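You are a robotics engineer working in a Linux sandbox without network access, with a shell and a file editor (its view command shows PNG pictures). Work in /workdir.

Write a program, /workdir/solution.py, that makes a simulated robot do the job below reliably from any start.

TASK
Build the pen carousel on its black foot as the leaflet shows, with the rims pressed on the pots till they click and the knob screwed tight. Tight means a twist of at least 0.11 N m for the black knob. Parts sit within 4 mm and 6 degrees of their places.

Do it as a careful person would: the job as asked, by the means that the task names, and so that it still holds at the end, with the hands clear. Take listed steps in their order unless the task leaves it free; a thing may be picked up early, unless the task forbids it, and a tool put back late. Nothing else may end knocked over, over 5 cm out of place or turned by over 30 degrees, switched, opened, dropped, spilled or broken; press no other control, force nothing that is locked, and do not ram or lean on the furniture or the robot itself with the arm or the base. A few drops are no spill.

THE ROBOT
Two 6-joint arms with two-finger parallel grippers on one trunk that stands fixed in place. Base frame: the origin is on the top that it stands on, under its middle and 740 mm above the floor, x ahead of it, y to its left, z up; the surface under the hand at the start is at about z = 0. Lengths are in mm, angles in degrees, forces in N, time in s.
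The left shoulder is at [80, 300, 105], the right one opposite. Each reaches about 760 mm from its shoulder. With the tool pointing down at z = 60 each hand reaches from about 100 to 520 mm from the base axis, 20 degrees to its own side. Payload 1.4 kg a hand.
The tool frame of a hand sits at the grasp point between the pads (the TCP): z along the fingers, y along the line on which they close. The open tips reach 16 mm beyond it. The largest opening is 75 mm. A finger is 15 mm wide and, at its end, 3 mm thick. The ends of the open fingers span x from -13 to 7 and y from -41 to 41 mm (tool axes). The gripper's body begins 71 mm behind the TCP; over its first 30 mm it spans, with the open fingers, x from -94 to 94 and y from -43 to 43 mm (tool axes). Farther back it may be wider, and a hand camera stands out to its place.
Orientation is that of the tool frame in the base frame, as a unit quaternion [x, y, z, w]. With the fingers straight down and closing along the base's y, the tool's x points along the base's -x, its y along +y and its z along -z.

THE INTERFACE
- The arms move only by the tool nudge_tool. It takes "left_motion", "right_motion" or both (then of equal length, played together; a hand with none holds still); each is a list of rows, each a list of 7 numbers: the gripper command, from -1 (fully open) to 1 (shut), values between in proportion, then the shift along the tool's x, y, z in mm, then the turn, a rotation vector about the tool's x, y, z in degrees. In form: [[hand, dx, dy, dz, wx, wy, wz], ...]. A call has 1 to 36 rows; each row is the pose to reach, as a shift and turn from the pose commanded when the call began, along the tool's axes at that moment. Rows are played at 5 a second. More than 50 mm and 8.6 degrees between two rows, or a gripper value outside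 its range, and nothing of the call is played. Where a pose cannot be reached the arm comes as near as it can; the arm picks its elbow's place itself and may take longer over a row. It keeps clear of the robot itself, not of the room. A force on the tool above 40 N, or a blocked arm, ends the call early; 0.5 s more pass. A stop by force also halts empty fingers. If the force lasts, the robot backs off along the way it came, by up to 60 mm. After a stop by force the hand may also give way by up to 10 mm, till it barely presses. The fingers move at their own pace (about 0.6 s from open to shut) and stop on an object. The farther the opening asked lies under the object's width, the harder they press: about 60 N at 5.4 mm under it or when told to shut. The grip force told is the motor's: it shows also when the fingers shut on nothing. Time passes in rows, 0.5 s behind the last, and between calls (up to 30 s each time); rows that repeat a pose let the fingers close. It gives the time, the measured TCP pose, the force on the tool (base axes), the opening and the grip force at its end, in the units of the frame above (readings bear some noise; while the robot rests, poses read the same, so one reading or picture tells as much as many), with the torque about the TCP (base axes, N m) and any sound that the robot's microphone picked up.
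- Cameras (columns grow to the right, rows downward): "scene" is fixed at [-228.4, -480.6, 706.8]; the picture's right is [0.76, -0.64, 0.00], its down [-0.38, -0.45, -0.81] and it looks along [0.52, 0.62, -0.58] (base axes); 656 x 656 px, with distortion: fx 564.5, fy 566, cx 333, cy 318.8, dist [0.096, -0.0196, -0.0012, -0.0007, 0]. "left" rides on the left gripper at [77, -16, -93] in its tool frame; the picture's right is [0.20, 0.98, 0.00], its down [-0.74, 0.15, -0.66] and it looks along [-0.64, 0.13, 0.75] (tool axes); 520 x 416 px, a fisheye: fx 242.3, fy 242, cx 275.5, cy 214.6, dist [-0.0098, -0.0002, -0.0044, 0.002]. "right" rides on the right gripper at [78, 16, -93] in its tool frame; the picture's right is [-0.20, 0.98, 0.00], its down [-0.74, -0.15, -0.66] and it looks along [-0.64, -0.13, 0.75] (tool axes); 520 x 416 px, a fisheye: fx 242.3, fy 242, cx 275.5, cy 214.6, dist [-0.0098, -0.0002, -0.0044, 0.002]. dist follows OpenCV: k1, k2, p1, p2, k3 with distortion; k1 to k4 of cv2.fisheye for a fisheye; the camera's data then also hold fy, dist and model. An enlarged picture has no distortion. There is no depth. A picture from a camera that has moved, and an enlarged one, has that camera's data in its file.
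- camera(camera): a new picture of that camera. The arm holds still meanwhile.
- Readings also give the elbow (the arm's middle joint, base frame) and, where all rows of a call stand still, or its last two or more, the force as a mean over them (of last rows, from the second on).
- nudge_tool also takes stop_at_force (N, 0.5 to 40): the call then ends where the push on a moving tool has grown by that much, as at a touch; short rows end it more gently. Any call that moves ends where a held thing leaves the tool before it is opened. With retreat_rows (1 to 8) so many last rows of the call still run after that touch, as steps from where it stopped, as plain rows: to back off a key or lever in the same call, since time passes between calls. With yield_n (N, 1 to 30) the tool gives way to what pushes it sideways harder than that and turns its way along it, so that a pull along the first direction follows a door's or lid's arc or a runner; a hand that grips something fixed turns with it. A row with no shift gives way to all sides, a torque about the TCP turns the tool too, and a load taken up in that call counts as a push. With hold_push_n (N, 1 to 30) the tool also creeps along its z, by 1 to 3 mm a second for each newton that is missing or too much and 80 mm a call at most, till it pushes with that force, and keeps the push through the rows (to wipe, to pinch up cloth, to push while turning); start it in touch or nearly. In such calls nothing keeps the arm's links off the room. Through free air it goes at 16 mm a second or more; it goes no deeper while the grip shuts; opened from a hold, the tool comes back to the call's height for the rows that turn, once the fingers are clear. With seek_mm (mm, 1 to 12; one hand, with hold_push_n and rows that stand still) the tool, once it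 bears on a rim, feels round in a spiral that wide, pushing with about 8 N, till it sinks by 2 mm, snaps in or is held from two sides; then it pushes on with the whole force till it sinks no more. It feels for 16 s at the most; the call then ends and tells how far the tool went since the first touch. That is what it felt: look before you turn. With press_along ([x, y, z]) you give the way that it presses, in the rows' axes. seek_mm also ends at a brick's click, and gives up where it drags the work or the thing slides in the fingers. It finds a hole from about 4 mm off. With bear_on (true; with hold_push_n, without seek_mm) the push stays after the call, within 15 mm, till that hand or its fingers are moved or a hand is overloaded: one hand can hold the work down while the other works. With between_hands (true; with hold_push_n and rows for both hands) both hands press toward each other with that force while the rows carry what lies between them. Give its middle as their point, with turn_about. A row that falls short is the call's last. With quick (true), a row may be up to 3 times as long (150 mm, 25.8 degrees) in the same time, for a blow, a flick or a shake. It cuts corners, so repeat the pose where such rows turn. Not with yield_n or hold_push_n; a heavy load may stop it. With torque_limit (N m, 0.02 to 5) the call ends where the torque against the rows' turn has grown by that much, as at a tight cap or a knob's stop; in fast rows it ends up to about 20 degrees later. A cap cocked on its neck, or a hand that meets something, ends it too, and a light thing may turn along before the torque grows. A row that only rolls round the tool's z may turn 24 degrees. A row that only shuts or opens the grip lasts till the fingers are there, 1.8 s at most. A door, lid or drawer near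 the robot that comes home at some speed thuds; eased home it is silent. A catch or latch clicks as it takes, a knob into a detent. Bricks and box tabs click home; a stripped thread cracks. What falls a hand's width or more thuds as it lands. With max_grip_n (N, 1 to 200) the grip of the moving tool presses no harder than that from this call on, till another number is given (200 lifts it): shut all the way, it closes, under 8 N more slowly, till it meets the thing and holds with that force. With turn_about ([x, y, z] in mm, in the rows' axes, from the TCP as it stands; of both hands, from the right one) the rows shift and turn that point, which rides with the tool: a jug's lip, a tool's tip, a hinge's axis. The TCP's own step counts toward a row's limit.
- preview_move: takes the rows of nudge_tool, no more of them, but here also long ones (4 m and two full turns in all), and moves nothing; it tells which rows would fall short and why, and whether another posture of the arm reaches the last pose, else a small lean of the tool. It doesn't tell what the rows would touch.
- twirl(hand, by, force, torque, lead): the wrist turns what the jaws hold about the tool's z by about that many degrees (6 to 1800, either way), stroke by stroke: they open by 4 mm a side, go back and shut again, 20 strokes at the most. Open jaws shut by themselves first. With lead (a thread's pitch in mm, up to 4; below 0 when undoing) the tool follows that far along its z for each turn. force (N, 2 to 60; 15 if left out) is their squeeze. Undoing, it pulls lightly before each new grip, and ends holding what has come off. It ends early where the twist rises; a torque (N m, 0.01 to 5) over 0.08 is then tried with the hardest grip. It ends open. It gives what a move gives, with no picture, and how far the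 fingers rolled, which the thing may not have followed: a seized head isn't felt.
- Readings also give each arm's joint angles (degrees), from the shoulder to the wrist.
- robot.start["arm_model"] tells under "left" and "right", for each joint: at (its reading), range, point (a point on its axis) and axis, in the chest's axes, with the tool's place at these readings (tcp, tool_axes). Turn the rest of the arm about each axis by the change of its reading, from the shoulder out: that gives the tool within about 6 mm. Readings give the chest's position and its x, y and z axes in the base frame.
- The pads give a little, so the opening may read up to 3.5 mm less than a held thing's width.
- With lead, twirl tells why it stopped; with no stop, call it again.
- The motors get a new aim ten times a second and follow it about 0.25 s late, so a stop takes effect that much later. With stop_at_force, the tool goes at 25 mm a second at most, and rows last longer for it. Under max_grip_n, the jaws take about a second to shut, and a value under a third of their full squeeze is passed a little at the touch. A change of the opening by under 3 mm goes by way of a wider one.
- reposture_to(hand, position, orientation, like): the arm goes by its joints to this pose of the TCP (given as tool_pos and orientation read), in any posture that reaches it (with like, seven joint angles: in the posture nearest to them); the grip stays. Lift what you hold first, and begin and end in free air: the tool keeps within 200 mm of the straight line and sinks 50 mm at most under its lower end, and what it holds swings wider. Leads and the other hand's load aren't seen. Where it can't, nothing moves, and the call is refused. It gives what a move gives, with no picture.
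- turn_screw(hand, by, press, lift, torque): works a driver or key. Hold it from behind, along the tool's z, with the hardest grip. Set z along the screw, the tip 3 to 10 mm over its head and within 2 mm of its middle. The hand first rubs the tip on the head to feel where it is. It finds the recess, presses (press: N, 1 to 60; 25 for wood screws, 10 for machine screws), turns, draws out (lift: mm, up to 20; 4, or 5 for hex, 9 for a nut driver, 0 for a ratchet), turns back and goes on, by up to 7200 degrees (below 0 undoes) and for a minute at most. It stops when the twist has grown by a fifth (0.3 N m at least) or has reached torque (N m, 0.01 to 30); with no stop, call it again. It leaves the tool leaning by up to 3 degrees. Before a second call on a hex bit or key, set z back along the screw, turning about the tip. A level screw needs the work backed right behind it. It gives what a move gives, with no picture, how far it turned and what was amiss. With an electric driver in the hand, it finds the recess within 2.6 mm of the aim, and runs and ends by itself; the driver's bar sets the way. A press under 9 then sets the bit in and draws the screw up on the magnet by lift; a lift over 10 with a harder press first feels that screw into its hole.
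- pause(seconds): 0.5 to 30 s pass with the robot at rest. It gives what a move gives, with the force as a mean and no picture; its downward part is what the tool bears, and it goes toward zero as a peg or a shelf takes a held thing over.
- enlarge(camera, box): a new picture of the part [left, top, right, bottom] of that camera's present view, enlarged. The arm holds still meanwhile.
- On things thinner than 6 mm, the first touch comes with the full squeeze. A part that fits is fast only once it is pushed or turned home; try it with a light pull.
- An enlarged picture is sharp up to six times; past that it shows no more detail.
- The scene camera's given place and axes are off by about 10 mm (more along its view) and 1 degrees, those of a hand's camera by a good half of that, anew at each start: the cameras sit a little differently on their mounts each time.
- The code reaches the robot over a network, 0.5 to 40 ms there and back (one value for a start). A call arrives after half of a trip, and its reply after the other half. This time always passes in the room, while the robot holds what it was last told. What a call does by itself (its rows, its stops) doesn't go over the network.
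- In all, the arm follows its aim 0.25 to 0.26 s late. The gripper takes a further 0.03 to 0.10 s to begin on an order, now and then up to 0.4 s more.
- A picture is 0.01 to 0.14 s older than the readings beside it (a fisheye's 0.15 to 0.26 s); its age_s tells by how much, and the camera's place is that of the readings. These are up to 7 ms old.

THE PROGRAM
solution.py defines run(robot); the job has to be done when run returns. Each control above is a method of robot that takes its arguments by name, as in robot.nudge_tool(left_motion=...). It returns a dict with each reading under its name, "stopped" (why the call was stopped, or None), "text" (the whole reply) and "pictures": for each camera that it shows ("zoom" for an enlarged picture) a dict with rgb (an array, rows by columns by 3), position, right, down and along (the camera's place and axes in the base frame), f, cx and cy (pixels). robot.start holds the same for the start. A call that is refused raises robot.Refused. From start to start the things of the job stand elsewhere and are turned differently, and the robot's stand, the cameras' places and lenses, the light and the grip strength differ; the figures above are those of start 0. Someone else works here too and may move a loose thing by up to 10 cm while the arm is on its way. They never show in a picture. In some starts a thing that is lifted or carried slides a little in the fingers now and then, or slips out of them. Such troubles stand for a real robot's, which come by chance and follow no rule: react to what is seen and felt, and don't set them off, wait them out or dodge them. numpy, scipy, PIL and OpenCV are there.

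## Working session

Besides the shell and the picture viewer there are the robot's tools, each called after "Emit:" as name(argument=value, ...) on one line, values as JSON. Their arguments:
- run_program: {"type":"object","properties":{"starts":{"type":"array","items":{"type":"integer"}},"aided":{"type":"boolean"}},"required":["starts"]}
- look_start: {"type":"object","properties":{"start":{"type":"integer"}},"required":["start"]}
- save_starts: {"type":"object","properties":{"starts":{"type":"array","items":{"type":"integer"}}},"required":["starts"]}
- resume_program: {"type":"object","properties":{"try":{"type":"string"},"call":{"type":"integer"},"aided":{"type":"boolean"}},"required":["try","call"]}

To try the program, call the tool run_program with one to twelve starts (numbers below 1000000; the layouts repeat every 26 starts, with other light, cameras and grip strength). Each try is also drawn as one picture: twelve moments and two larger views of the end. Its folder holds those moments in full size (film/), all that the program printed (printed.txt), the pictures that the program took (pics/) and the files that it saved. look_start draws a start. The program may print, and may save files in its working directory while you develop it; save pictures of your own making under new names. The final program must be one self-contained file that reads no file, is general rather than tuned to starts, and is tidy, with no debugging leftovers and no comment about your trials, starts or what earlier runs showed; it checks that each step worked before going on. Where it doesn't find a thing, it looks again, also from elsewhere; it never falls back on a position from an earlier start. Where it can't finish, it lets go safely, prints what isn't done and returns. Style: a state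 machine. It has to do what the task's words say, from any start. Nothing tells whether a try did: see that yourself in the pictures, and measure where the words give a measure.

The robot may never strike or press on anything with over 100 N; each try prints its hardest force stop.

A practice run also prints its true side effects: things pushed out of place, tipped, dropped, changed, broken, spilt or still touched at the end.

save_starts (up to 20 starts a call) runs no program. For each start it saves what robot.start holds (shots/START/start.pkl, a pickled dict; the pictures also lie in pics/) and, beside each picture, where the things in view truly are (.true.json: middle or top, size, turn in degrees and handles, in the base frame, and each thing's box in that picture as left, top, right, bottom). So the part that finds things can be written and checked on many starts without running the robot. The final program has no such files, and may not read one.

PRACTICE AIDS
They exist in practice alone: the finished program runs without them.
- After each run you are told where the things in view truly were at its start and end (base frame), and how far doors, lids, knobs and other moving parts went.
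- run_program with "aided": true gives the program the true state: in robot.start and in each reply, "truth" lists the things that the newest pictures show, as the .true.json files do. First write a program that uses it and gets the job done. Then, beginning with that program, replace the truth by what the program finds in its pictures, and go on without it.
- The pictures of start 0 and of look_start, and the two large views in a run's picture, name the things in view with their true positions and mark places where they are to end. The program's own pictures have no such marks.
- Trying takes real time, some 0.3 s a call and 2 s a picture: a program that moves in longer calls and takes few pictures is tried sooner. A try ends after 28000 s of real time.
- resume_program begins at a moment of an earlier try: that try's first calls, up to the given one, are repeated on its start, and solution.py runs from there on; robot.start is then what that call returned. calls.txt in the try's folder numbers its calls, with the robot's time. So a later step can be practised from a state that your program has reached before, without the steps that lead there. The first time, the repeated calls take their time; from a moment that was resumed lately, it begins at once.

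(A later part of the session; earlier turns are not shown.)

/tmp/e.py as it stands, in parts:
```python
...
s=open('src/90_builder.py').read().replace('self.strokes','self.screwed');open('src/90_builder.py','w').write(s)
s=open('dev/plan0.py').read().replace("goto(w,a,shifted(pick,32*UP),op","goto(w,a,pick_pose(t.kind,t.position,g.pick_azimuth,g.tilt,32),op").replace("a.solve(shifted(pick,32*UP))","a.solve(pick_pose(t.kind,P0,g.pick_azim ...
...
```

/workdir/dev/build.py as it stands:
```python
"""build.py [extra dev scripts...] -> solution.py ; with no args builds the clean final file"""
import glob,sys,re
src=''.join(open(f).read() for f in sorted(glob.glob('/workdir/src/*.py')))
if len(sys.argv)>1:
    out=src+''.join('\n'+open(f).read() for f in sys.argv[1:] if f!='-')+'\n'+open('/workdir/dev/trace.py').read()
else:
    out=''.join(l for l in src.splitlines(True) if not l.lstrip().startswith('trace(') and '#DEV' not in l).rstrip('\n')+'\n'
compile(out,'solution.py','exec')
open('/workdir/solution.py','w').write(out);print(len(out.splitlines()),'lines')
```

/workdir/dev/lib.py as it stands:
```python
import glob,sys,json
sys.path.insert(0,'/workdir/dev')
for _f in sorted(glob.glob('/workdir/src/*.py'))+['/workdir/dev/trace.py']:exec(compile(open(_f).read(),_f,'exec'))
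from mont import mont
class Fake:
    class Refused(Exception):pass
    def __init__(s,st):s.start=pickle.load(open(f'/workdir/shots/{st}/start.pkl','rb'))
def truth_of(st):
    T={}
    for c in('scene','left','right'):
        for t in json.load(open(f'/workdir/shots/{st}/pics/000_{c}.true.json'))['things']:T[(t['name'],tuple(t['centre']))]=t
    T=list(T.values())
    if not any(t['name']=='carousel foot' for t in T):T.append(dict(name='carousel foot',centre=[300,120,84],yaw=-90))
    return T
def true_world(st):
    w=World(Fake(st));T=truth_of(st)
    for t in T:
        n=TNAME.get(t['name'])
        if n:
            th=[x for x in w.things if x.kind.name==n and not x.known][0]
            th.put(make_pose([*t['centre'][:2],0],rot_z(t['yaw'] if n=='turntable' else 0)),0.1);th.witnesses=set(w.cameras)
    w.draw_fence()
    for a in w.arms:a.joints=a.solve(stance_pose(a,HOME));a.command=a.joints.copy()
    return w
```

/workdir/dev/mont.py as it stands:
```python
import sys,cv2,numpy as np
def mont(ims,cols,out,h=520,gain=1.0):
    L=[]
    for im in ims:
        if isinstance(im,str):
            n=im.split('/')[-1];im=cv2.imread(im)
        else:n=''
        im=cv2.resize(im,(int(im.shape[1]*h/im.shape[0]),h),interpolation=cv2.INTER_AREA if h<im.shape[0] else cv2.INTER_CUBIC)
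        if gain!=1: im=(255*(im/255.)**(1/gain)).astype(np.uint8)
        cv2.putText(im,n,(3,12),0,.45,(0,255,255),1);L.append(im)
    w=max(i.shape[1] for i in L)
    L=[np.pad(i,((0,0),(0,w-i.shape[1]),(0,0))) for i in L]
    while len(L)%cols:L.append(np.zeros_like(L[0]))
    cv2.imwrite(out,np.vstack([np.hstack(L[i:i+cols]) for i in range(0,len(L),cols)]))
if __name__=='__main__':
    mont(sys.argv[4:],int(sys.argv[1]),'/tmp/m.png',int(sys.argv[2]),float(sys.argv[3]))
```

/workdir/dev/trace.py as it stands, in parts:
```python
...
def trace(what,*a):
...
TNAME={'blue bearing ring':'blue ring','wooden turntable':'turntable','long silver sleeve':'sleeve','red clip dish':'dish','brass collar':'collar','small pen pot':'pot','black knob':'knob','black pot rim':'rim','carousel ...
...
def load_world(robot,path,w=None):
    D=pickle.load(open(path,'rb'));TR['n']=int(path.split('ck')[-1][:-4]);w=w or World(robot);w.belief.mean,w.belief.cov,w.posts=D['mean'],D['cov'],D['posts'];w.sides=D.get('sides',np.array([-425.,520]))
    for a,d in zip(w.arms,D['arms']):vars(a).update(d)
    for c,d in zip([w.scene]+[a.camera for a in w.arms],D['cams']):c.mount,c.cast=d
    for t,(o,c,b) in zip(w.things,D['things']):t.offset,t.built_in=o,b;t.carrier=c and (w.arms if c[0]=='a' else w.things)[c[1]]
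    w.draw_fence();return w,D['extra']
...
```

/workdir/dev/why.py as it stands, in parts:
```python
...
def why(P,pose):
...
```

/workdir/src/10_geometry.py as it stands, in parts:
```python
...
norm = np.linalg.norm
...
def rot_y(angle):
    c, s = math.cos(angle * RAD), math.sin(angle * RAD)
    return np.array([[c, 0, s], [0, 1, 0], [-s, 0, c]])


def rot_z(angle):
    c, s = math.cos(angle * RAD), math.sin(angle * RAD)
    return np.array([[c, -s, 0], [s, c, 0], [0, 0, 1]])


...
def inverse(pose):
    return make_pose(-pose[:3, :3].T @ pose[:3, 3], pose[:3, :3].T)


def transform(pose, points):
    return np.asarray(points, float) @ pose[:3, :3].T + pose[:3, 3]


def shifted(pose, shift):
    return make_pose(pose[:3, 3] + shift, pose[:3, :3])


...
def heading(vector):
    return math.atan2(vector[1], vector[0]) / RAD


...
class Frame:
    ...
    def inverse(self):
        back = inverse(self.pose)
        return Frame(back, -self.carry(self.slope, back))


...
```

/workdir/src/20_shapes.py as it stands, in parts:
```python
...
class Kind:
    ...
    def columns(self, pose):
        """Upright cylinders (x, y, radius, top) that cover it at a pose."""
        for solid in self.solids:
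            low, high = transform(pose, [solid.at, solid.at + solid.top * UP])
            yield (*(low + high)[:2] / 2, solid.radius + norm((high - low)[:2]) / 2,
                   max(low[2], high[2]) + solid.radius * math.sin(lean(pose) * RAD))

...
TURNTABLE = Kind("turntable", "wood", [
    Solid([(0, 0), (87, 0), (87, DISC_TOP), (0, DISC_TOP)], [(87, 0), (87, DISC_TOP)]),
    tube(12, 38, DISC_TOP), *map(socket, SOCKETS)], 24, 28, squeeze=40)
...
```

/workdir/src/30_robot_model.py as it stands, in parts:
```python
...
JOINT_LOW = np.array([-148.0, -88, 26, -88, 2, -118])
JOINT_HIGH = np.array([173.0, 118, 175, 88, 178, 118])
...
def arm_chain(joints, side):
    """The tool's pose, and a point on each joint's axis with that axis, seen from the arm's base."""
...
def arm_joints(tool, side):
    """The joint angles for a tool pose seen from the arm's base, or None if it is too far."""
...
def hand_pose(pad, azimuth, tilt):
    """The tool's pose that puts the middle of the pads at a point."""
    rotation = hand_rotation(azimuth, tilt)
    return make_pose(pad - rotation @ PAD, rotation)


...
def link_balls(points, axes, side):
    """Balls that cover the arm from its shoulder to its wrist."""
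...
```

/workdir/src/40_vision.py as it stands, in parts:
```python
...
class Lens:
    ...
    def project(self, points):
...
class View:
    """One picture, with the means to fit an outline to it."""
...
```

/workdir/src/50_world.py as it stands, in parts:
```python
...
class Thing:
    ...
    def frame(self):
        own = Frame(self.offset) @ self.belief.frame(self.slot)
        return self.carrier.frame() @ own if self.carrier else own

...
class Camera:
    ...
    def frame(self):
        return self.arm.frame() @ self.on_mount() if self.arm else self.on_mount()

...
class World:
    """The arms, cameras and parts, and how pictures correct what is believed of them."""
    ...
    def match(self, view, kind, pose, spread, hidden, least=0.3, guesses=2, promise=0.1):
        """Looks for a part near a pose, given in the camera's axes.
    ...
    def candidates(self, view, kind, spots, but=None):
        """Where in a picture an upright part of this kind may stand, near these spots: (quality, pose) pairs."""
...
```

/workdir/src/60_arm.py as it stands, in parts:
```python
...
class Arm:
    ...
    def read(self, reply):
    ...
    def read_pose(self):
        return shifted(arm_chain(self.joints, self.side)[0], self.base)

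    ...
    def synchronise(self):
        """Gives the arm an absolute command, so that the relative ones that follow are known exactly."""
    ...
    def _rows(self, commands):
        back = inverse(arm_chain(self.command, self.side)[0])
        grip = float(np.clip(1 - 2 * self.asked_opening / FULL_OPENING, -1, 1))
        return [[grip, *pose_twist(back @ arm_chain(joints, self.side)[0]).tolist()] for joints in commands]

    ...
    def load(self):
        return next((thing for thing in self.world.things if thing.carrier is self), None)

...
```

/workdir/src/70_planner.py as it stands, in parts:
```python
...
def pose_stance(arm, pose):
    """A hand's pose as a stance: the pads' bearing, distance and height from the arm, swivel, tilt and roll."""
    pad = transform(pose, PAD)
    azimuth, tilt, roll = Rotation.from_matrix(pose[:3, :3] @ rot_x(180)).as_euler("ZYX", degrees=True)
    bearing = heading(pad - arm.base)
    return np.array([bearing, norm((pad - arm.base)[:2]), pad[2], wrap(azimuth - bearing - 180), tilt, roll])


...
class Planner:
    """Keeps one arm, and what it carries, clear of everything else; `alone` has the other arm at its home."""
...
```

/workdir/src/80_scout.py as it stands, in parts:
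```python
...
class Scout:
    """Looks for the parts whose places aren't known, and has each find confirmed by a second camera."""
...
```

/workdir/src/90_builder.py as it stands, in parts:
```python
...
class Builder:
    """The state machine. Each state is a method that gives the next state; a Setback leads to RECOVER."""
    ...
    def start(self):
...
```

```bash
cd /workdir && cat > dev/tr.sh <<'EOF'
#!/bin/bash
# tr.sh run start [regex] [width] : condensed trace
grep -E "${3:-PLAN |Setback|!!|found|dropped|forecast|Error|Not |^real}" /workdir/runs/$1_start$2/trace.txt | sed 's/  */ /g; s/\[ /[/g' | cut -c1-${4:-150}
EOF
for s in 0 1 6 10; do echo "== $s"; dev/tr.sh 018 $s "Setback|!!.*(stopped|refused|reach|thud)|dropped|Error|Not | step" 110; done
```

```text
== 0
 !! call 313 stopped in row 12 (left hand): the held thing left the tool; the commanded pose is now the measur
Setback: the rim has slipped out of the fingers
 !! call 494 stopped in row 4 (left hand): the torque grew by the amount asked; the commanded pose is now the 
 !! call 594 stopped in row 16 (left hand): the torque grew by the amount asked; the commanded pose is now the
 #601 t=981 step 2.5 0.01 [0.18 0.18 0.04] [0.4 -1.2 0.3]
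 #602 t=983 step 5.0 0.01 [0.3 0.19 0.07] [0.2 -2. 0.4]
 #603 t=985 step 7.5 0.02 [0.24 0.19 0.08] [0.1 -0.5 -0.5]
 #604 t=986 step 10.0 -0.03 [0.34 0.22 0.07] [0.1 -1.3 -0.5]
 #605 t=988 step 12.5 0.02 [0.3 0.18 0.07] [-0.4 -1.6 0.4]
 #606 t=990 step 15.0 0.05 [0.37 0.13 0.14] [-0.5 -1.5 0.3]
 #607 t=992 step 17.5 0.03 [0.39 0.15 0.1 ] [-0.1 -1.7 0. ]
 #608 t=993 step 20.0 0.06 [0.21 0.16 0.15] [0.1 -2.5 -0.7]
 #609 t=995 step 22.5 0.08 [0.34 0.15 0.15] [-0.9 -2. 1.1]
 #610 t=997 step 25.0 0.23 [0.16 0.11 0.41] [0.4 -1.7 0.8]
 #611 t=998 step 27.5 0.24 [0.17 0.12 0.34] [-1. -1.8 1.6]
 #612 t=1001 step 30.0 0.33 [0.07 0.12 0.46] [0. -3.1 1.3]
 #613 t=1002 step 32.5 0.39 [0.02 0.11 0.53] [-0.8 -2.3 0.6]
 #614 t=1004 step 35.0 0.38 [0.1 0.05 0.53] [-1.3 -1.3 0.6]
== 1
Setback: the pot hasn't gone in
 !! call 162 stopped in row 8 (right hand): the held thing left the tool; the commanded pose is now the measur
Setback: the pot has slipped out of the fingers
Setback: the collar hasn't gone in
Setback: the collar hasn't gone in
 !! call 572 stopped in row 6 (left hand): the torque grew by the amount asked; the commanded pose is now the 
 #580 t=948 step 2.5 0.02 [0.17 -0.06 0.08] [-2.7 -1.6 0.7]
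 #581 t=949 step 5.0 0.02 [0.12 0.07 0.11] [-1.4 -0.6 1.9]
 #582 t=951 step 7.5 0.03 [0.23 0.01 0.1 ] [-0.9 -0.3 0.6]
 #583 t=953 step 10.0 0.05 [0.25 -0.04 0.12] [-1. -0.4 0.8]
 #584 t=955 step 12.5 0.05 [0.25 0.01 0.07] [-1. -1.2 1. ]
 #585 t=956 step 15.0 0.05 [0.28 -0.04 0.1 ] [-1.4 -0.6 1.2]
 #586 t=958 step 17.5 0.03 [0.23 -0.05 0.11] [-0.5 -0.9 -0.3]
 #587 t=960 step 20.0 0.06 [-0.03 0.07 0.16] [-0.7 -1. 0.2]
 #588 t=962 step 22.5 0.09 [0.25 -0.04 0.19] [-1.4 -1.4 0.1]
 #589 t=963 step 25.0 0.16 [0.3 -0.03 0.22] [-1.2 -2.1 1.4]
 #590 t=965 step 27.5 0.31 [0.15 0.08 0.45] [-1.8 -2.4 2.5]
 #591 t=967 step 30.0 0.22 [0.26 0.01 0.38] [-2.4 -1.4 0.5]
 #592 t=969 step 32.5 0.32 [0.08 0.04 0.51] [-1.8 -2.2 1.4]
 #593 t=971 step 35.0 0.35 [0.1 -0.01 0.44] [-2. -0.7 2.5]
== 6
 #34 t=73 dropped sleeve [438.94 -0.32 -0.02]
 !! call 661 stopped in row 11 (left hand): the torque grew by the amount asked; the commanded pose is now the
 #668 t=1068 step 2.5 0.03 [0.23 0.03 0.1 ] [-1.3 -1.2 0.6]
 #669 t=1070 step 5.0 0.03 [-0.2 -0.05 0.07] [-0.8 1. -0.4]
 #670 t=1071 step 7.5 0.07 [-0.21 0.02 0.11] [-0.5 0.2 0.9]
 #671 t=1073 step 10.0 0.1 [-0.06 -0.08 0.1 ] [-0.6 0.2 0.3]
 #672 t=1075 step 12.5 0.13 [-0.25 0. 0.11] [-0.1 -0.4 0.9]
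 #673 t=1077 step 15.0 0.08 [0.08 0.06 0.17] [-0.6 -0.2 0.3]
 #674 t=1078 step 17.5 0.08 [0.21 0.07 0.13] [-1.4 -0.9 0.3]
 #675 t=1080 step 20.0 0.11 [0.32 0.15 0.27] [-0.3 -4.2 2.1]
 #676 t=1082 step 22.5 0.17 [0.19 0.07 0.3 ] [-1.4 -1.3 2.1]
 #677 t=1084 step 25.0 0.23 [0.06 0.09 0.34] [-1. -1.5 1.4]
 #678 t=1086 step 27.5 0.3 [0.07 0.06 0.47] [-1.2 -1.3 2.1]
 #679 t=1088 step 30.0 0.36 [-0.1 0.09 0.55] [-0.6 -1.6 2. ]
 #680 t=1090 step 32.5 0.36 [0.21 0.04 0.58] [-1.9 -1.2 1.8]
Not sure: the collar isn't seen in its place any more.
== 10
 #29 t=40 dropped sleeve [738.57 -65.33 0. ]
 #36 t=40 dropped sleeve [739.43 -64.87 -0. ]
Setback: the left arm has no free way
Setback: the pot doesn't come to rest over its place
Setback: the rim meets something on its way down
Setback: no hand can bring the collar to its place
Setback: no hand can bring the collar to its place
Setback: no hand can bring the collar to its place
Setback: no hand can bring the collar to its place
Setback: no hand can bring the collar to its place
Setback: no hand can bring the collar to its place
Setback: no hand can bring the collar to its place
Setback: no hand can bring the collar to its place
Setback: no hand can bring the collar to its place
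Setback: no hand can bring the collar to its place
Not done: the collar isn't fitted.
Not done: the knob isn't fitted.
```

```bash
cd /workdir && dev/tr.sh 018 8 | head -50; echo; dev/tr.sh 018 4 "PLAN |Setback|!!.*(stopped|refused|reach|thud)|dropped|found|Error|Not | step" 110
```

```text
 #7 t=8 found pot [153.07 -98.88] 0.91
 #7 t=8 found blue ring [111.3 207.05] 0.9
 #7 t=8 found foot [291.64 100.62] 0.9
 #7 t=8 found rim [127.46 27.62] 0.9
 #7 t=8 found rim [334.1 -24.75] 0.88
 #7 t=8 found pot [538.83 -153.38] 0.87
 #7 t=8 found pot [462.82 -18.12] 0.84
 #7 t=8 found dish [423.67 134.81] 0.81
 #7 t=8 found knob [434.26 65.81] 0.79
 #7 t=8 found collar [212.84 231.27] 0.69
 #7 t=8 found sleeve [121.43 131.49] 0.6
 #17 t=33 found rim [377.17 -118.4 ] 0.83
 #170 t=134 forecast blue ring 5.5 False
 #170 t=134 PLAN blue ring [105.38 225.55] -> [297.01 123.62 16.13] right 40 285 240 64 5.5 7.8
 !! call 176 None ["right hand out of reach, approached as far as the arm can: row 2 (row 2: the arm would meet the robot's body; short by 18.0 mm and
Setback: the right arm was held up on its way
 #318 t=232 forecast blue ring 5.3 False
 #318 t=232 PLAN blue ring [105.07 225.1 ] -> [296.55 123.66 16.14] right 40 285 240 64 5.3 7.6
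 !! call 324 None ["right hand out of reach, approached as far as the arm can: row 2 (row 2: the arm would meet the robot's body; short by 18.0 mm and
Setback: the right arm was held up on its way
 #465 t=328 forecast blue ring 5.0 False
 #465 t=328 PLAN blue ring [104.96 225.06] -> [296.39 123.49 16.15] right 40 300 240 64 5.0 7.2
 !! call 471 None ["right hand out of reach, approached as far as the arm can: row 2 (row 2: the arm would meet the robot's body; short by 22.0 mm and
Setback: the right arm was held up on its way
 #613 t=420 forecast blue ring 5.0 False
 #613 t=420 PLAN blue ring [104.9 224.88] -> [296.21 123.18 16.15] right 40 300 240 64 5.0 7.3
 !! call 619 None ["right hand out of reach, approached as far as the arm can: row 2 (row 2: the arm would meet the robot's body; short by 20.0 mm and
Setback: the right arm was held up on its way
 #760 t=512 forecast blue ring 5.3 False
 #760 t=512 PLAN blue ring [104.86 224.99] -> [296.08 123.22 16.17] right 40 285 240 64 5.3 7.5
 !! call 766 None ["right hand out of reach, approached as far as the arm can: row 2 (row 2: the arm would meet the robot's body; short by 16.0 mm and
 !! refused reposture_to it found no way there; nothing moved
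Setback: the right arm was held up on its way
 #905 t=603 forecast blue ring 5.3 False
 #905 t=603 PLAN blue ring [104.86 224.94] -> [296.01 123.09 16.19] right 40 285 240 64 5.3 7.5
 !! call 911 None ["right hand out of reach, approached as far as the arm can: row 2 (row 2: the arm would meet the robot's body; short by 19.0 mm and
Setback: the right arm was held up on its way
 #1049 t=697 forecast blue ring 5.3 False
 #1049 t=697 PLAN blue ring [104.83 224.98] -> [295.95 123.04 16.19] right 40 285 240 64 5.3 7.5
 !! call 1055 None ["right hand out of reach, approached as far as the arm can: row 2 (row 2: the arm would meet the robot's body; short by 19.0 mm an
Setback: the right arm was held up on its way
 #1193 t=793 forecast blue ring 5.3 False
 #1193 t=793 PLAN blue ring [104.78 224.98] -> [295.89 123.02 16.19] right 40 285 240 64 5.3 7.5
 !! call 1199 None ["right hand out of reach, approached as far as the arm can: row 2 (row 2: the arm would meet the robot's body; short by 17.0 mm an
Setback: the right arm was held up on its way
 #1338 t=884 forecast blue ring 5.3 False
 #1338 t=884 PLAN blue ring [104.74 225.01] -> [295.8 123. 16.19] right 40 285 240 64 5.3 7.5
 !! call 1344 None ["right hand out of reach, approached as far as the arm can: row 2 (row 2: the arm would meet the robot's body; short by 14.0 mm an
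 !! refused reposture_to it found no way there; nothing moved
Setback: the right arm was held up on its way

 #7 t=7 found pot [488.05 124.61] 0.91
 #7 t=7 found blue ring [330.14 384.84] 0.85
 #7 t=7 found pot [429.29 204.72] 0.83
 #7 t=7 found pot [442.62 203.81] 0.79
 #7 t=7 found knob [385.03 129.89] 0.77
 #7 t=7 found rim [448.9 -6.23] 0.7
 #7 t=7 found dish [555.19 184.18] 0.7
 #7 t=7 found turntable [618.84 479.74] 0.7
 #7 t=7 found rim [422.8 430.96] 0.6
 #19 t=38 found foot [500.26 312.91] 0.72
 #19 t=38 found sleeve [594.69 357.18] 0.68
 #19 t=38 found rim [222.69 350.08] 0.65
 #19 t=38 found collar [372.61 365.46] 0.62
 #32 t=59 dropped foot [509.62 310.21 0.01]
 #42 t=59 found foot [509.15 309.37] 0.72
 #44 t=59 dropped foot [508.9 309.49 -0.01]
Setback: the foot isn't found
 #143 t=121 found foot [508.77 311.73] 0.74
 #145 t=121 dropped foot [506.27 311.94 -0.02]
 #160 t=121 found foot [506.39 312.04] 0.69
 #162 t=121 dropped foot [505.72 312.21 -0.02]
Setback: the foot isn't found
 #220 t=188 found foot [507.65 313.72] 0.72
 #222 t=188 dropped foot [504.63 313.73 -0.01]
 #237 t=188 found foot [504.75 313.46] 0.72
 #239 t=188 dropped foot [504.38 313.6 -0.03]
Setback: the foot isn't found
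 #297 t=257 found foot [506.33 313.03] 0.7
 #299 t=257 dropped foot [503.22 313.22 -0. ]
 #314 t=257 found foot [503.15 312.9 ] 0.71
 #316 t=257 dropped foot [502.21 313.26 -0.01]
Setback: the foot isn't found
 #374 t=325 found foot [506.34 313.64] 0.7
 #376 t=325 dropped foot [504.7 313.97 -0.02]
 #392 t=325 found foot [505.04 313.65] 0.73
 #394 t=325 dropped foot [504.39 313.86 -0.02]
Setback: the foot isn't found
 #452 t=392 found foot [505.04 313.35] 0.72
 #454 t=392 dropped foot [503.43 313.63 -0.02]
 #470 t=392 found foot [503.6 313.5] 0.72
 #472 t=392 dropped foot [502.8 313.53 -0.01]
Setback: the foot isn't found
 #530 t=455 found foot [504.56 312.64] 0.72
 #532 t=455 dropped foot [504.25 312.91 -0.02]
 #548 t=455 found foot [503.95 312.65] 0.71
 #550 t=455 dropped foot [503.46 312.9 -0.02]
Setback: the foot isn't found
 #607 t=520 found foot [504.23 312.95] 0.7
 #609 t=520 dropped foot [504.31 312.75 -0.02]
 #625 t=520 found foot [504.52 312.6 ] 0.7
 #627 t=520 dropped foot [504.13 312.73 -0.02]
Setback: the foot isn't found
 #684 t=584 found foot [503.55 313.05] 0.71
 #686 t=584 dropped foot [502.64 312.88 -0.02]
 #702 t=584 found foot [502.67 312.44] 0.71
 #704 t=584 dropped foot [502.16 312.96 -0. ]
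 #721 t=608 found foot [522.94 313.33] 0.5
 #723 t=608 PLAN blue ring [335.75 390.3 ] -> [506.67 313.26 16.02] left 30 180 180 72 0.0 2.1
Setback: the blue ring meets something on its way down
 #776 t=681 PLAN sleeve [598.17 354.77] -> [356.27 210.85 0. ] left 30 180 165 0 0.0 0.2
 #795 t=710 PLAN turntable [630.55 486.19] -> [505.59 311.02 28.22] left 35 195 195 40 0.0 1.6
 #828 t=758 PLAN pot [496.78 124.72] -> [489.01 363.27 35.92] left 35 180 150 0 1.8 2.4
 #865 t=808 PLAN pot [497.05 125. ] -> [465.75 273.6 35.23] left 30 180 195 0 1.8 2.1
Setback: the pot is no longer where it was
 #877 t=821 found pot [440.02 201.98] 0.73
 #879 t=821 PLAN pot [440.09 203.13] -> [465.91 272.97 34.95] left 30 165 195 0 0.0 0.3
Setback: the pot is no longer where it was
 #890 t=830 found pot [391.56 271.65] 0.56
 #892 t=830 PLAN pot [391.5 271.61] -> [465.85 272.83 34.96] left 30 180 195 0 0.0 0.3
 #920 t=864 PLAN pot [441.37 203.41] -> [558.7 296.04 34.54] left 25 225 165 0 0.5 1.9
Setback: the pot hasn't gone in
Setback: the pot hasn't gone in
Setback: the pot hasn't gone in
 #980 t=946 PLAN pot [444.81 201.62] -> [559.06 295.75 34.4 ] left 25 225 165 0 0.6 2.0
Setback: the pot hasn't gone in
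 #1029 t=1008 PLAN rim [429.84 436. ] -> [491.72 364.4 111.83] left 25 225 135 0 1.6 2.7
 #1061 t=1054 PLAN rim [229.22 346.7 ] -> [467.37 272.93 112.4 ] left 15 225 210 0 0.1 0.6
 #1091 t=1092 PLAN rim [458.64 -8.69] -> [560.26 295.99 111.9 ] left 25 150 180 0 0.0 0.7
 #1126 t=1140 PLAN sleeve [357.85 210.1 ] -> [506.76 311.17 66.64] left 30 165 195 0 0.0 3.6
 #1161 t=1192 PLAN dish [567.45 186.27] -> [506.53 311.43 128.65] left 35 225 180 0 1.4 3.1
 #1192 t=1235 PLAN collar [378.02 362.28] -> [506.96 311.31 132.63] left 30 195 180 0 0.0 0.8
 #1223 t=1275 PLAN knob [394.64 130.25] -> [506.61 311.36 160.14] left 35 150 180 0 0.0 1.2
 !! call 1380 stopped in row 6 (left hand): the torque grew by the amount asked; the commanded pose is now the
 #1389 t=1659 step 2.5 0.03 [0.19 0.42 0.07] [1.8 -0.7 -0.5]
 #1390 t=1660 step 5.0 0.04 [0.19 0.35 0.13] [1.9 -1.5 1. ]
 #1391 t=1662 step 7.5 0.07 [0.21 0.33 0.1 ] [1.3 -1.1 -0.4]
 #1392 t=1664 step 10.0 0.08 [0.26 0.22 0.17] [0.5 -1.8 0.3]
 #1393 t=1666 step 12.5 0.06 [0.24 0.06 0.1 ] [0.5 -0.5 0. ]
 #1394 t=1667 step 15.0 0.1 [0.09 -0.03 0.16] [-0.5 -0.1 0.1]
 #1395 t=1669 step 17.5 0.18 [0.16 0.16 0.32] [0.7 -0.6 0. ]
 #1396 t=1671 step 20.0 0.26 [-0.01 0.02 0.41] [-0.7 0. 0.4]
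 #1397 t=1673 step 22.5 0.32 [0.01 0.07 0.45] [0. -1. -0.1]
 #1398 t=1675 step 25.0 0.35 [0.13 0.14 0.56] [-0.3 -2.2 0.4]
```

```bash
cd /workdir && cat > dev/seg.sh <<'EOF'
#!/bin/bash
# seg.sh run start from to [keep-kinds regex] : trace between calls
awk -v a=$3 -v b=$4 -v k="${5:-NONE}" '{if(match($0,/^ *(#|\[)[0-9]+/)){s=substr($0,RSTART,RLENGTH);gsub(/[^0-9]/,"",s);n=s+0}} n>=a&&n<=b{if($0~/ seen /&&$0!~k)next;print}' /workdir/runs/$1_start$2/trace.txt | sed -E 's/  */ /g; s/\[ /[/g; s/ t=[0-9]+//; s/([0-9]\.[0-9]{2})[0-9]+/\1/g' | cut -c1-${6:-150}
EOF
chmod +x dev/seg.sh; dev/seg.sh 018 0 308 322 NONE; echo; dev/seg.sh 018 1 150 170 "pot seen"; grep "truth foot" runs/018_start0/trace.txt | awk '{print $3,$4,$9}' | uniq -c | tr '\n' ';'
```

```text
 settle 0 [-1.29 0.38 -0.47] 0.2
 settle 1 [-0.37 0.31 -0.11] 0.1
 #309 settled [-0.37 0.31 -0.11]
 #309 pad [0.38 -0.28 12.11]
#311 STATE CARRY
 truth rim 453 8 33 tilt 1 yaw 81 z 27 40 err 12.9 0.6 0.9 lean 0.8 
 #312 travel left [-15.29 319.43 145.64 0.29 29.84 0.25] [26, 16]
 !! call 313 stopped in row 12 (left hand): the held thing left the tool; the commanded pose is now the measured one ['heard: thud', 'stopped in row 1
Setback: the rim has slipped out of the fingers
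#314 STATE RECOVER
#316 STATE PLAN
 #318 found rim [457.71 83.37] 0.63
 #320 PLAN rim [456.7 83.72] -> [367.62 216.08 111.5 ] left 20 180 165 0 0.1 0.5
#320 STATE APPROACH
 #320 travel left [-28.6 451.82 125. 28.6 20. -0. ] [19]

 [151] right pot seen 1.00 sup 0.75 col 1.00 sur 4.9 tw [-2. -2.5 1.4 0. 0.7 -0.2] 
 [152] scene+ pot seen 0.87 sup 0.77 col 1.00 sur 2.4 tw [-0.7 0.5 0.2 0. 0.2 0. ] 
 [152] scene+ pot seen 0.88 sup 0.90 col 1.00 sur 1.5 tw [0.4 0.2 0.2 0. -0.2 0. ] 
 #152 travel right [37.4 522.35 108.1 -22.4 30. -0. ] [2]
 [154] right pot seen 1.00 sup 0.73 col 0.97 sur 4.5 tw [0.9 -0.8 0.1 -0.2 -0.3 0.1] 
 settle 0 [0.01 -0.71 7.54] 0.9
 settle 1 [0.16 -1.4 5.77] 0.6
 #156 settled [0.4 -0.02 3.2 ]
#156 STATE GRIP
 [158] right+ pot seen 1.00 sup 0.80 col 1.00 sur 2.5 tw [-0.3 0.8 1.1 0. -0.3 0.1] 
 settle 0 [-0.26 -0.18 2.05] 0.3
 settle 1 [1.31 0.45 -1.24] 0.2
 settle 2 [1.02 0.28 -1.27] 0.2
 #160 settled [1.02 0.28 -1.27]
 #160 pad [-1.57 -0.54 77.26]
 !! call 162 stopped in row 8 (right hand): the held thing left the tool; the commanded pose is now the measured one ['stopped in row 8 (right hand): 
Setback: the pot has slipped out of the fingers
#163 STATE RECOVER
#165 STATE PLAN
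 #168 found pot [478.25 3.73] 0.75
 [168] left+ pot seen 0.67 sup 0.82 col 0.94 sur 2.9 tw [5. -4.5 -2.7 0.6 0.2 0. ] 
 [169] right+ pot seen 1.00 sup 0.97 col 0.96 sur 6.2 tw [-5.5 9. 0.2 -0. -0. 0.1] 
 [170] left+ pot seen 0.67 sup 0.84 col 0.88 sur 3.0 tw [0.4 0.6 -0.2 0.2 -0.4 -0.1] 
 #170 PLAN pot [478.34 6.06] -> [267.42 79.26 34.35] right 30 195 240 0 0.0 0.3
#170 STATE APPROACH
 #170 travel right [36.19 518.34 125. -21.19 30. -0. ] [2]
     45 300 220 -90;      2 297 221 -95;
```

```bash
cd /workdir && grep -m2 "robot's body" runs/018_start8/trace.txt | cut -c1-700; dev/seg.sh 018 8 170 177; grep -c . runs/018_start8/calls.txt; sed -n '7,34p' runs/018_start8/calls.txt | cut -c1-60 | tr '\n' ';'; python3 dev/ov.py 018_start8 3 430 7:NONE 8 17:NONE 19:NONE 21:NONE 23:NONE
```

```text
   !! call 176 None ["right hand out of reach, approached as far as the arm can: row 2 (row 2: the arm would meet the robot's body; short by 18.0 mm and 1.0 degrees)"]
   !! call 324 None ["right hand out of reach, approached as far as the arm can: row 2 (row 2: the arm would meet the robot's body; short by 18.0 mm and 1.0 degrees)"]
 #170 forecast blue ring 5.5 False
 #170 PLAN blue ring [105.38 225.55] -> [297.01 123.62 16.13] right 40 285 240 64 5.5 7.8
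#170 STATE APPROACH
 #170 travel right [85.07 497.51 125. 19.93 40. -0. ] [45, 6]
 #174 travel right [85.02 526.67 44.01 19.98 40. -0. ] [6, 6]
 !! call 176 None ["right hand out of reach, approached as far as the arm can: row 2 (row 2: the arm would meet the robot's body; short by 18.0 mm and
Setback: the right arm was held up on its way
#177 STATE RECOVER
1489
7 8.3 s camera;8 21.3 s enlarge;9 23.1 s enlarge;10 24.2 s enlarge;11 25.3 s enlarge;12 27.4 s enlarge;13 28.5 s enlarge;14 28.9 s enlarge;15 29.5 s enlarge;16 32.6 s nudge_tool;17 32.6 s camera;18 38.0 s nudge_tool;19 38.0 s camera;20 43.3 s nudge_tool;21 46.1 s nudge_tool;22 46.1 s camera;23 52.3 s nudge_tool;24 52.3 s camera;25 57.4 s nudge_tool;26 57.4 s camera;27 61.9 s nudge_tool;28 64.6 s nudge_tool;29 64.6 s camera;30 64.9 s enlarge;31 65.3 s enlarge;32 65.4 s enlarge;33 65.4 s enlarge;34 66.8 s enlarge;Traceback (most recent call last):
  File "/workdir/dev/ov.py", line 8, in <module>
    im=cv2.imdecode(D['pics'][n],1);im=(255*np.clip(im/np.percentile(im,97),0,1)**.6).astype(np.uint8);S=3;im=cv2.resize(im,None,fx=S,fy=S,interpolation=cv2.INTER_CUBIC);box=None
                    ~~~~~~~~~^^^
KeyError: 21
```

```bash
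cd /workdir && python3 dev/ov.py 018_start8 3 480 7:NONE 17:NONE 19:NONE
```

```text
(no output)
```

View /tmp/m.png

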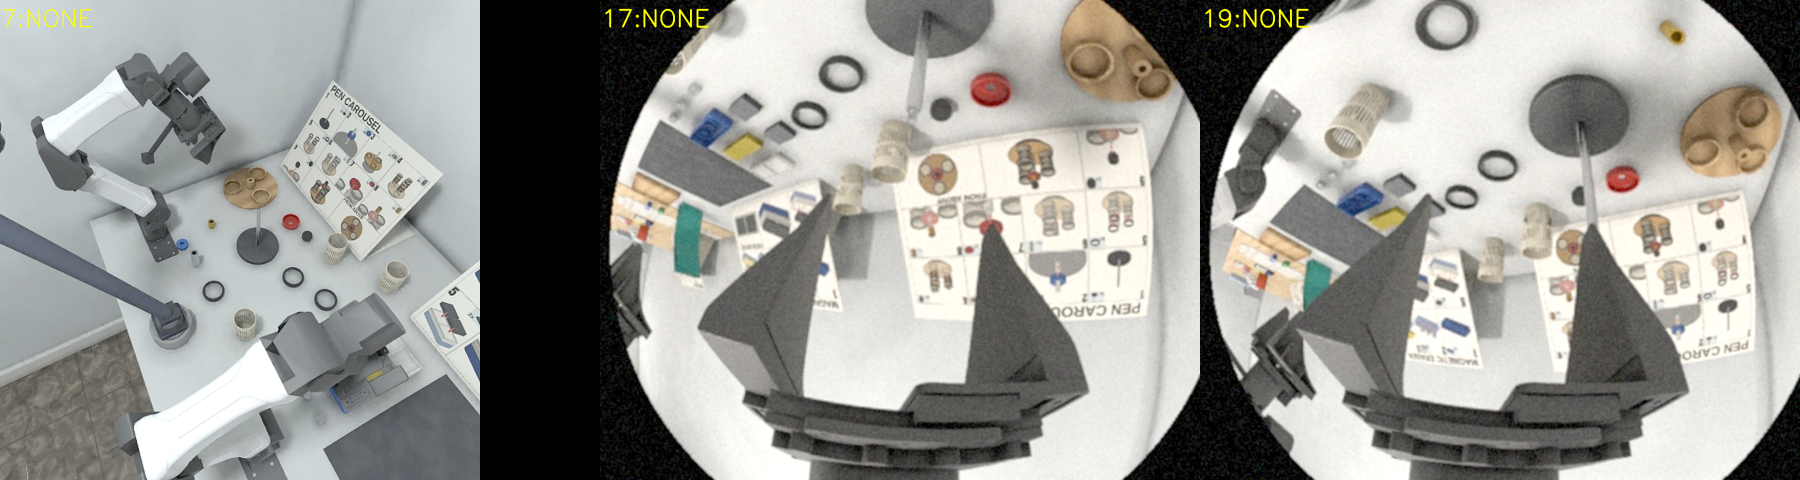

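```bash
cd /workdir && cat >> dev/lib.py <<'EOF'
class Log:
    """a logged run as a robot that replays it"""
    class Refused(Exception):pass
    def __init__(s,run):
        s.run=run;s.D=pickle.load(open(f'/workdir/runs/{run}/log.pkl','rb'));s.L=s.D['log'];s.n=0
        s.start=dict(s.L[0][2]);s.start['pictures']={k:{**v,'rgb':cv2.imread(glob.glob(f'/workdir/runs/{run}/pics/000_{k}.*g')[0])[...,::-1]} for k,v in s.start['pictures'].items()}
    def reply(s,n):
        r=s.L[n][2]
        if isinstance(r,str):raise s.Refused(r)
        return {**r,'pictures':{k:{**v,'rgb':cv2.imdecode(s.D['pics'][n],1)[...,::-1]} for k,v in r['pictures'].items()}}
    def truth(s,n):return [x for x in s.L[n][2].get('truth',[]) if x['name'] in TNAME]
    def world(s,n):
        cks=sorted(int(f.split('ck')[-1][:-4]) for f in glob.glob(f'/workdir/runs/{s.run}/ck*.pkl'));ck=[c for c in cks if c<=n]
        w=load_world(s,f'/workdir/runs/{s.run}/ck{ck[-1]}.pkl')[0] if ck else World(s)
        s.pose(w,n);return w
    def pose(s,w,n):
        while isinstance(s.L[n][2],str) or 'left_tool_pos' not in s.L[n][2]:n-=1
        for a in w.arms:a.read(s.L[n][2])
    def view(s,w,n):
        v=View(next(iter(s.reply(n)['pictures'].values())),[c for c in w.cameras if c.name==s.L[n][1]['camera']][0]);v.n=n;return v
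EOF
ls runs/018_start8/pics | head -4; cat > /tmp/k.py <<'EOF'
exec(open('/workdir/dev/lib.py').read())
L=Log('018_start8');om=World.match
def m(self,view,kind,pose,*a,**k):
    seen,r=om(self,view,kind,pose,*a,**k);p=(view.camera.frame().pose@pose)[:2,3]
    if norm(p-[386,320])<60:print('  ',p,round(seen,2),r and (round(r.support,2),round(r.colour,2),r.twist))
    return seen,r
World.match=m
for n in(7,19):
    w=L.world(170);L.pose(w,n);v=L.view(w,n);print(n,v.camera.cast,len(w.candidates(v,TURNTABLE,Scout(w).spots)))
    px=v.lens.project(transform(inverse(v.camera.frame().pose),[386,328,6])).astype(int);c=v.image[px[1]-12:px[1]+12,px[0]-20:px[0]+20].reshape(-1,3);r,g,b=c.T;l=c.mean(1)+6;print(np.percentile((r-g)/l,[10,50,90]),np.percentile((g-b)/l,[10,50,90]))
EOF
python3 /tmp/k.py
```

```text
000_left.json
000_left.png
000_right.json
000_right.png
   [350. 300.] 1.0 None
   [350. 350.] 1.0 None
   [400. 300.] 1.0 None
   [400. 350.] 1.0 (0.48, 0.99, array([-16.14, -17.34,   0.13,   0.63,  -0.69,   8.72]))
   [383.86 332.66] 1.0 (0.5, 0.97, array([ -8.52, -11.72,  17.07,   0.26,  -0.86,   4.38]))
7 [0.96 1.02 1.03] 1
[0.27 0.31 0.4 ] [0.28 0.32 0.42]
   [350. 300.] 1.0 (0.26, 0.97, array([27.26, 27.64,  0.08, -0.5 , -0.34,  6.8 ]))
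   [350. 350.] 0.82 None
   [400. 300.] 1.0 (0.31, 0.96, array([-19.5 ,  28.44,   0.1 ,   0.07,  -0.43,   8.17]))
   [380.5  328.44] 0.98 (0.35, 0.96, array([-0.01,  0.17,  0.77,  0.16, -0.43, -1.74]))
   [400. 350.] 0.96 (0.31, 0.96, array([-19.3 , -21.41,  -0.05,   0.13,  -0.7 ,   4.97]))
   [380.7  328.59] 0.98 (0.33, 0.96, array([-0.03,  0.07,  0.62,  0.21, -0.52,  1.08]))
19 [1.03 1.01 0.96] 0
[0.25 0.31 0.39] [0.28 0.33 0.41]
```

```bash
cd /workdir && dev/seg.sh 018 4 7 46 "foot|pot" | grep -v travel | head -50; python3 dev/ov.py 018_start4 4 420 7:NONE 19:foot 31:foot 32:foot
```

```text
 #7 found pot [488.05 124.61] 0.91
 [7] scene pot seen 1.00 sup 0.91 col 0.98 sur 4.7 tw [26.2 -2. -30.9 -0.4 1. 0.2] 
 #7 found blue ring [330.14 384.84] 0.85
 #7 found pot [429.29 204.72] 0.83
 [7] scene pot seen 1.00 sup 0.91 col 1.00 sur 17.5 tw [81.9 -78.8 -4.8 -0.2 0.2 -0.5] 
 #7 found pot [442.62 203.81] 0.79
 [7] scene pot seen 1.00 sup 0.97 col 1.00 sur 9.9 tw [56.9 -57.7 -5.4 0. 0.3 -0.4] 
 #7 found knob [385.03 129.89] 0.77
 #7 found rim [448.9 -6.23] 0.7
 #7 found dish [555.19 184.18] 0.7
 #7 found turntable [618.84 479.74] 0.7
 #7 found rim [422.8 430.96] 0.6
 [19] left pot seen 0.84 sup 0.69 col 1.00 sur 5.0 tw [2.7 -0.7 2.6 -0.4 0.2 0.4] 
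 [19] left pot seen 0.84 sup 0.72 col 0.99 sur 1.1 tw [-0.8 0.3 0.7 -0.1 0.3 0.1] 
 [19] left pot seen 0.84 sup 0.72 col 0.99 sur 0.9 tw [-0.7 -0.4 0.3 -0.1 0.3 -0. ] 
 #19 found foot [500.26 312.91] 0.72
 [19] left foot seen 1.00 sup 0.69 col 0.96 sur 0.1 tw [-0.2 -0. -0. -0. -0.1 -0. ] 
 #19 found sleeve [594.69 357.18] 0.68
 #19 found rim [222.69 350.08] 0.65
 #19 found collar [372.61 365.46] 0.62
 [21] left foot seen 1.00 sup 0.53 col 0.77 sur 1.2 tw [0.7 -0.1 1. -0.2 0. 0. ] 
 [21] left pot seen 0.75 sup 0.52 col 0.97 sur 2.8 tw [-0.4 -0.9 1.6 0. 0.3 0. ] 
 [21] left pot seen 0.79 sup 0.55 col 0.97 sur 1.3 tw [0. -0.3 0.4 0.1 0.2 0. ] 
 [21] left pot seen 0.74 sup 0.57 col 0.97 sur 1.2 tw [-0.1 -0.2 0.2 0.2 0.2 0. ] 
 [23] left foot seen 1.00 sup 0.74 col 0.93 sur 0.5 tw [0.7 0.4 -0.1 0.1 -0.1 0. ] 
 [23] left pot seen 0.94 sup 0.75 col 1.00 sur 1.5 tw [-0.2 0.1 1.1 -0.1 0.1 0. ] 
 [23] left pot seen 0.95 sup 0.75 col 1.00 sur 0.8 tw [-0.3 0.2 0.6 0. 0.1 0. ] 
 [23] left pot seen 1.00 sup 0.74 col 1.00 sur 0.5 tw [-0.3 0.1 0.4 0. 0.1 0. ] 
 [25] right foot seen 0.99 none MISS
 [25] right pot seen 0.85 sup 0.88 col 0.99 sur 5.1 tw [1. -5.8 0.8 -0.1 1.2 0.4] 
 [25] right pot seen 0.81 sup 0.90 col 1.00 sur 1.8 tw [0.9 -0.1 -0.3 -0.4 0.3 0. ] 
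 [25] right pot seen 0.85 sup 0.88 col 0.99 sur 1.2 tw [0.6 -0.2 -0.3 -0.4 0.2 -0. ] 
 [27] right foot seen 1.00 none MISS
 [27] right pot seen 0.90 sup 0.94 col 1.00 sur 1.1 tw [0.4 1.3 -0.9 0.1 0.4 -0.1] 
 [27] right pot seen 0.96 sup 0.92 col 0.99 sur 0.6 tw [0.4 0.5 -0.4 -0. 0.3 -0. ] 
 [27] right pot seen 0.93 sup 0.91 col 1.00 sur 0.6 tw [0.3 0.3 -0.3 -0. 0.2 -0. ] 
 [30] right foot seen 0.46 none MISS
 [30] right pot seen 0.89 sup 0.67 col 1.00 sur 0.9 tw [-0.5 -1. -3.8 -0.5 0.3 0. ] 
 [30] right pot seen 0.96 sup 0.79 col 1.00 sur 0.8 tw [0.8 0.3 -0.3 -0.2 0.2 -0. ] 
 [30] right pot seen 0.96 sup 0.80 col 1.00 sur 0.7 tw [0.5 0.3 -0.2 -0.2 0.2 0. ] 
 [31] left+ foot seen 1.00 sup 0.71 col 0.91 sur 4.7 tw [-0.2 1.2 0.3 0. -0.1 0. ] 
 [32] right+ foot seen 0.64 none MISS
 #32 dropped foot [509.62 310.21 0.01]
#35 STATE PLAN
 #42 found foot [509.15 309.37] 0.72
 [42] left+ foot seen 1.00 sup 0.71 col 0.92 sur 0.2 tw [-0.1 -0. -0.1 0. -0.1 -0. ] 
 [43] left+ foot seen 1.00 sup 0.67 col 0.92 sur 0.5 tw [0.1 0.2 0.1 0.1 -0.1 0. ] 
 [44] right+ foot seen 0.63 none MISS
 #44 dropped foot [508.9 309.49 -0.01]
```

View /tmp/m.png

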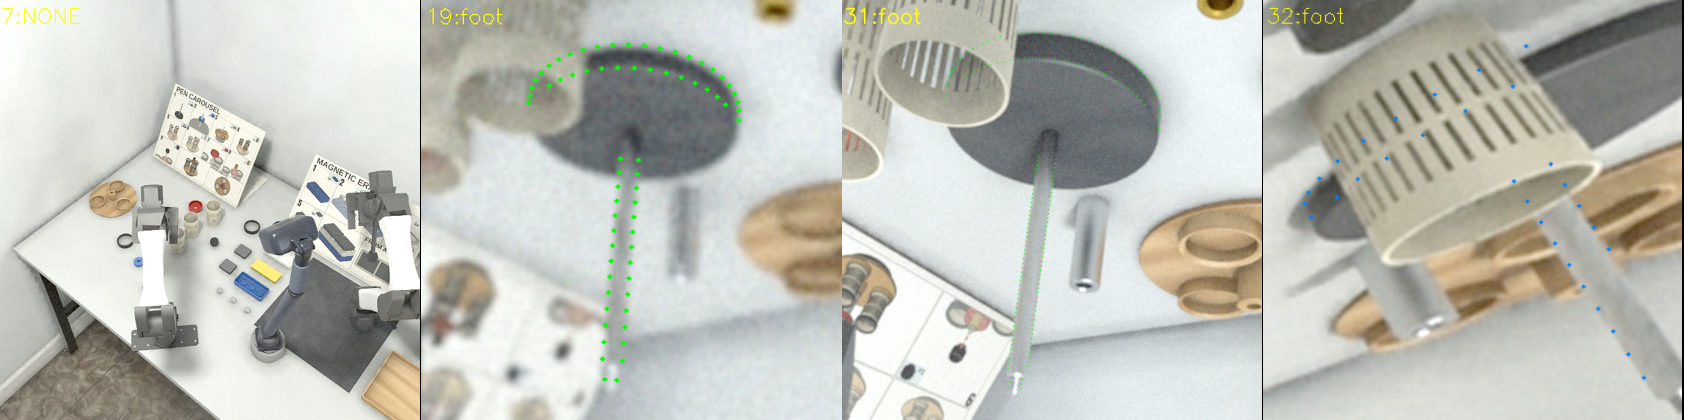

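```bash
cd /workdir && cat > /tmp/k.py <<'EOF'
__name__='x'
exec(open('/workdir/dev/why.py').read())
L=Log('018_start8');w=L.world(170);a=w.arms[1]
for n in(174,175,176):
    L.pose(w,n);print(n,pose_stance(a,a.pose),a.joints,len(L.L[n][1].get('right_motion',[])))
    P=Planner(w,a,75,{});h=np.c_[transform(a.read_pose(),P.hand[:,:3]),P.hand[:,3]];_,pts,ax=arm_chain(a.joints,-1);l=link_balls(pts+a.base,ax,-1)
    for nm,B in(('hand',h),('links',l)):
        for c in P.columns[:3]:
            g=np.hypot(np.maximum(norm(B[:,:2]-c[:2],axis=1)-c[2],0),np.maximum(B[:,2]-c[3],0))-B[:,3];i=g.argmin();print('   ',nm,c,i,B[i],round(g[i]))
print(np.array(L.L[176][1]['right_motion']));print(L.L[176][2]['text'][:900]);print(w.arms[0].joints)
EOF
python3 /tmp/k.py
```

```text
174 [ 85.22 500.25 127.25  20.46  40.42   0.51] [ 80.29  24.08  78.9   38.11  74.6  -22.1 ] 0
    hand [   0.    0.   28. 2000.] 128 [137.77  63.59 156.55  20.  ] 104
    hand [ 0.  0. 52. 80.] 128 [137.77  63.59 156.55  20.  ] 106
    hand [ 60. 300.  48. 130.] 0 [ 75.16 197.78 129.35   1.62] 54
    links [   0.    0.   28. 2000.] 12 [106.82 -26.37 373.15  34.  ] 48
    links [ 0.  0. 52. 80.] 2 [  68.56 -249.95  173.97   40.  ] 188
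    links [ 60. 300.  48. 130.] 17 [139.82 166.5  329.43  38.  ] 189
175 [ 85.5  478.59  76.64  20.26  40.17   0.11] [ 80.38  20.8   95.    25.7   74.31 -22.2 ] 7
    hand [   0.    0.   28. 2000.] 128 [133.62  43.3  106.28  20.  ] 92
    hand [ 0.  0. 52. 80.] 128 [133.62  43.3  106.28  20.  ] 72
    hand [ 60. 300.  48. 130.] 29 [ 58.33 176.73 155.92   9.88] 70
    links [   0.    0.   28. 2000.] 13 [109.72  -6.78 329.76  34.  ] 48
    links [ 0.  0. 52. 80.] 1 [  65.58 -267.08  140.36   40.  ] 191
    links [ 60. 300.  48. 130.] 17 [135.84 147.26 278.5   38.  ] 155
176 [ 85.6  496.79  65.    20.44  40.45   0.22] [ 80.65  25.04  91.76  24.35  74.32 -22.11] 7
    hand [   0.    0.   28. 2000.] 128 [134.74  61.55  94.3   20.  ] 100
    hand [ 0.  0. 52. 80.] 128 [134.74  61.55  94.3   20.  ] 77
    hand [ 60. 300.  48. 130.] 29 [ 58.98 194.44 144.67   9.88] 50
    links [   0.    0.   28. 2000.] 12 [106.1  -20.01 334.7   34.  ] 46
    links [ 0.  0. 52. 80.] 15 [121.32  72.46 287.35  40.  ] 186
    links [ 60. 300.  48. 130.] 17 [136.49 164.55 267.11  38.  ] 136
[[ -0.33  -9.09  -4.09  22.24  -0.16  -0.72  -0.71]
 [ -0.33 -13.64 -13.15  45.31   0.73  -0.32   0.2 ]
 [ -0.33 -16.93 -17.29  58.91   0.71  -0.3    0.22]
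 [ -0.33 -17.89 -18.48  62.82   0.72  -0.31   0.22]
 [ -0.33 -17.89 -18.48  62.82   0.72  -0.31   0.22]
 [ -0.33 -17.89 -18.48  62.82   0.72  -0.31   0.22]
 [ -0.33 -15.42 -18.02  53.17   0.1   -0.07   0.05]]
t: 149.7
left_tool_pos: [234.1, 285.9, 256.0]
left_orientation: [0.026, 0.946, -0.024, 0.321]
left_contact_force: [-0.3, 0.4, -0.9]
left_ft_torque: [-0.02, -0.03, 0.02]
left_grip_width: 74.9
left_grasp_force: 0.0
left_joint angles: [2.8, -36.1, 0.0, 101.9, 76.7, 88.1, 0.2]
left_elbow: [-74.9, 306.9, 318.0]
right_tool_pos: [112.0, 193.6, 75.9]
right_orientation: [0.758, -0.548, -0.273, -0.224]
right_contact_force: [0.2, -2.4, -0.7]
right_ft_torque: [-0.05, -0.02, -0.01]
right_grip_width: 49.9
right_grasp_force: 0.0
right_joint angles: [80.7, 25.0, 0.0, 91.8, 24.4, 74.3, -22.1]
right_elbow: [80.8, -170.1, 344.0]
right hand out of reach, approached as far as the arm can: row 2 (row 2: the arm would meet the robot's body; short by 18.0 mm and 1.0 degrees)
right joints allow a turn about the tool's z of: [120.0, 0.0]
chest position: [-0.1, 0.1, 105.0]
chest axes: [[1.0, 0.0, 0.0], [0.0, 1.0, 
[  2.79 -36.09 101.92  76.71  88.11   0.2 ]
```

```bash
cd /workdir && cat > dev/x5.py <<'EOF'
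def run(robot):
    b=Builder(robot);b.start();w=b.world;rng=np.random.default_rng(1);out=[]
    for a in w.arms:a.synchronise()
    while len(out)<900:
        a=w.arms[int(rng.random()<.75)]
        c=[(60,300),(60,300),(0,0),(60,150)][rng.integers(4)] if a.side<0 else [(0,0),(60,300),(60,150)][rng.integers(3)]
        end=np.r_[c+rng.normal(0,15,2),rng.uniform(12,130)];az=heading(end-a.base)+180+rng.uniform(-100,100);tilt=rng.uniform(0,50)
        d=rot_z(rng.uniform(-95,60))@rot_y(-rng.uniform(0,60))@[1,0,0]
        if c==(60,300) and a.side>0:az=heading(d)+180+rng.uniform(-110,110);tilt=rng.uniform(-20,30)
        poses=[hand_pose(end+d*s,az,tilt) for s in np.linspace(240,0,31)];J=[]
        for p in poses:
            j=arm_joints(shifted(p,-a.base),a.side)
            if j is None or (j<JOINT_LOW+2).any() or (j>JOINT_HIGH-2).any():
                if J:break
                continue
            J.append(j)
        if len(J)<6:continue
        J=list(np.linspace(a.command,J[0],6)[1:-1])+J
        try:r=robot.preview_move(**{a.name+'_motion':a._rows(J)})['text']
        except robot.Refused as e:r='REF '+str(e)
        out.append((a.side,np.array(J),r))
    pickle.dump((out,[a.joints for a in w.arms]),open('probe.pkl','wb'))
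EOF
python3 dev/build.py dev/x5.py
```

```text
2233 lines
```

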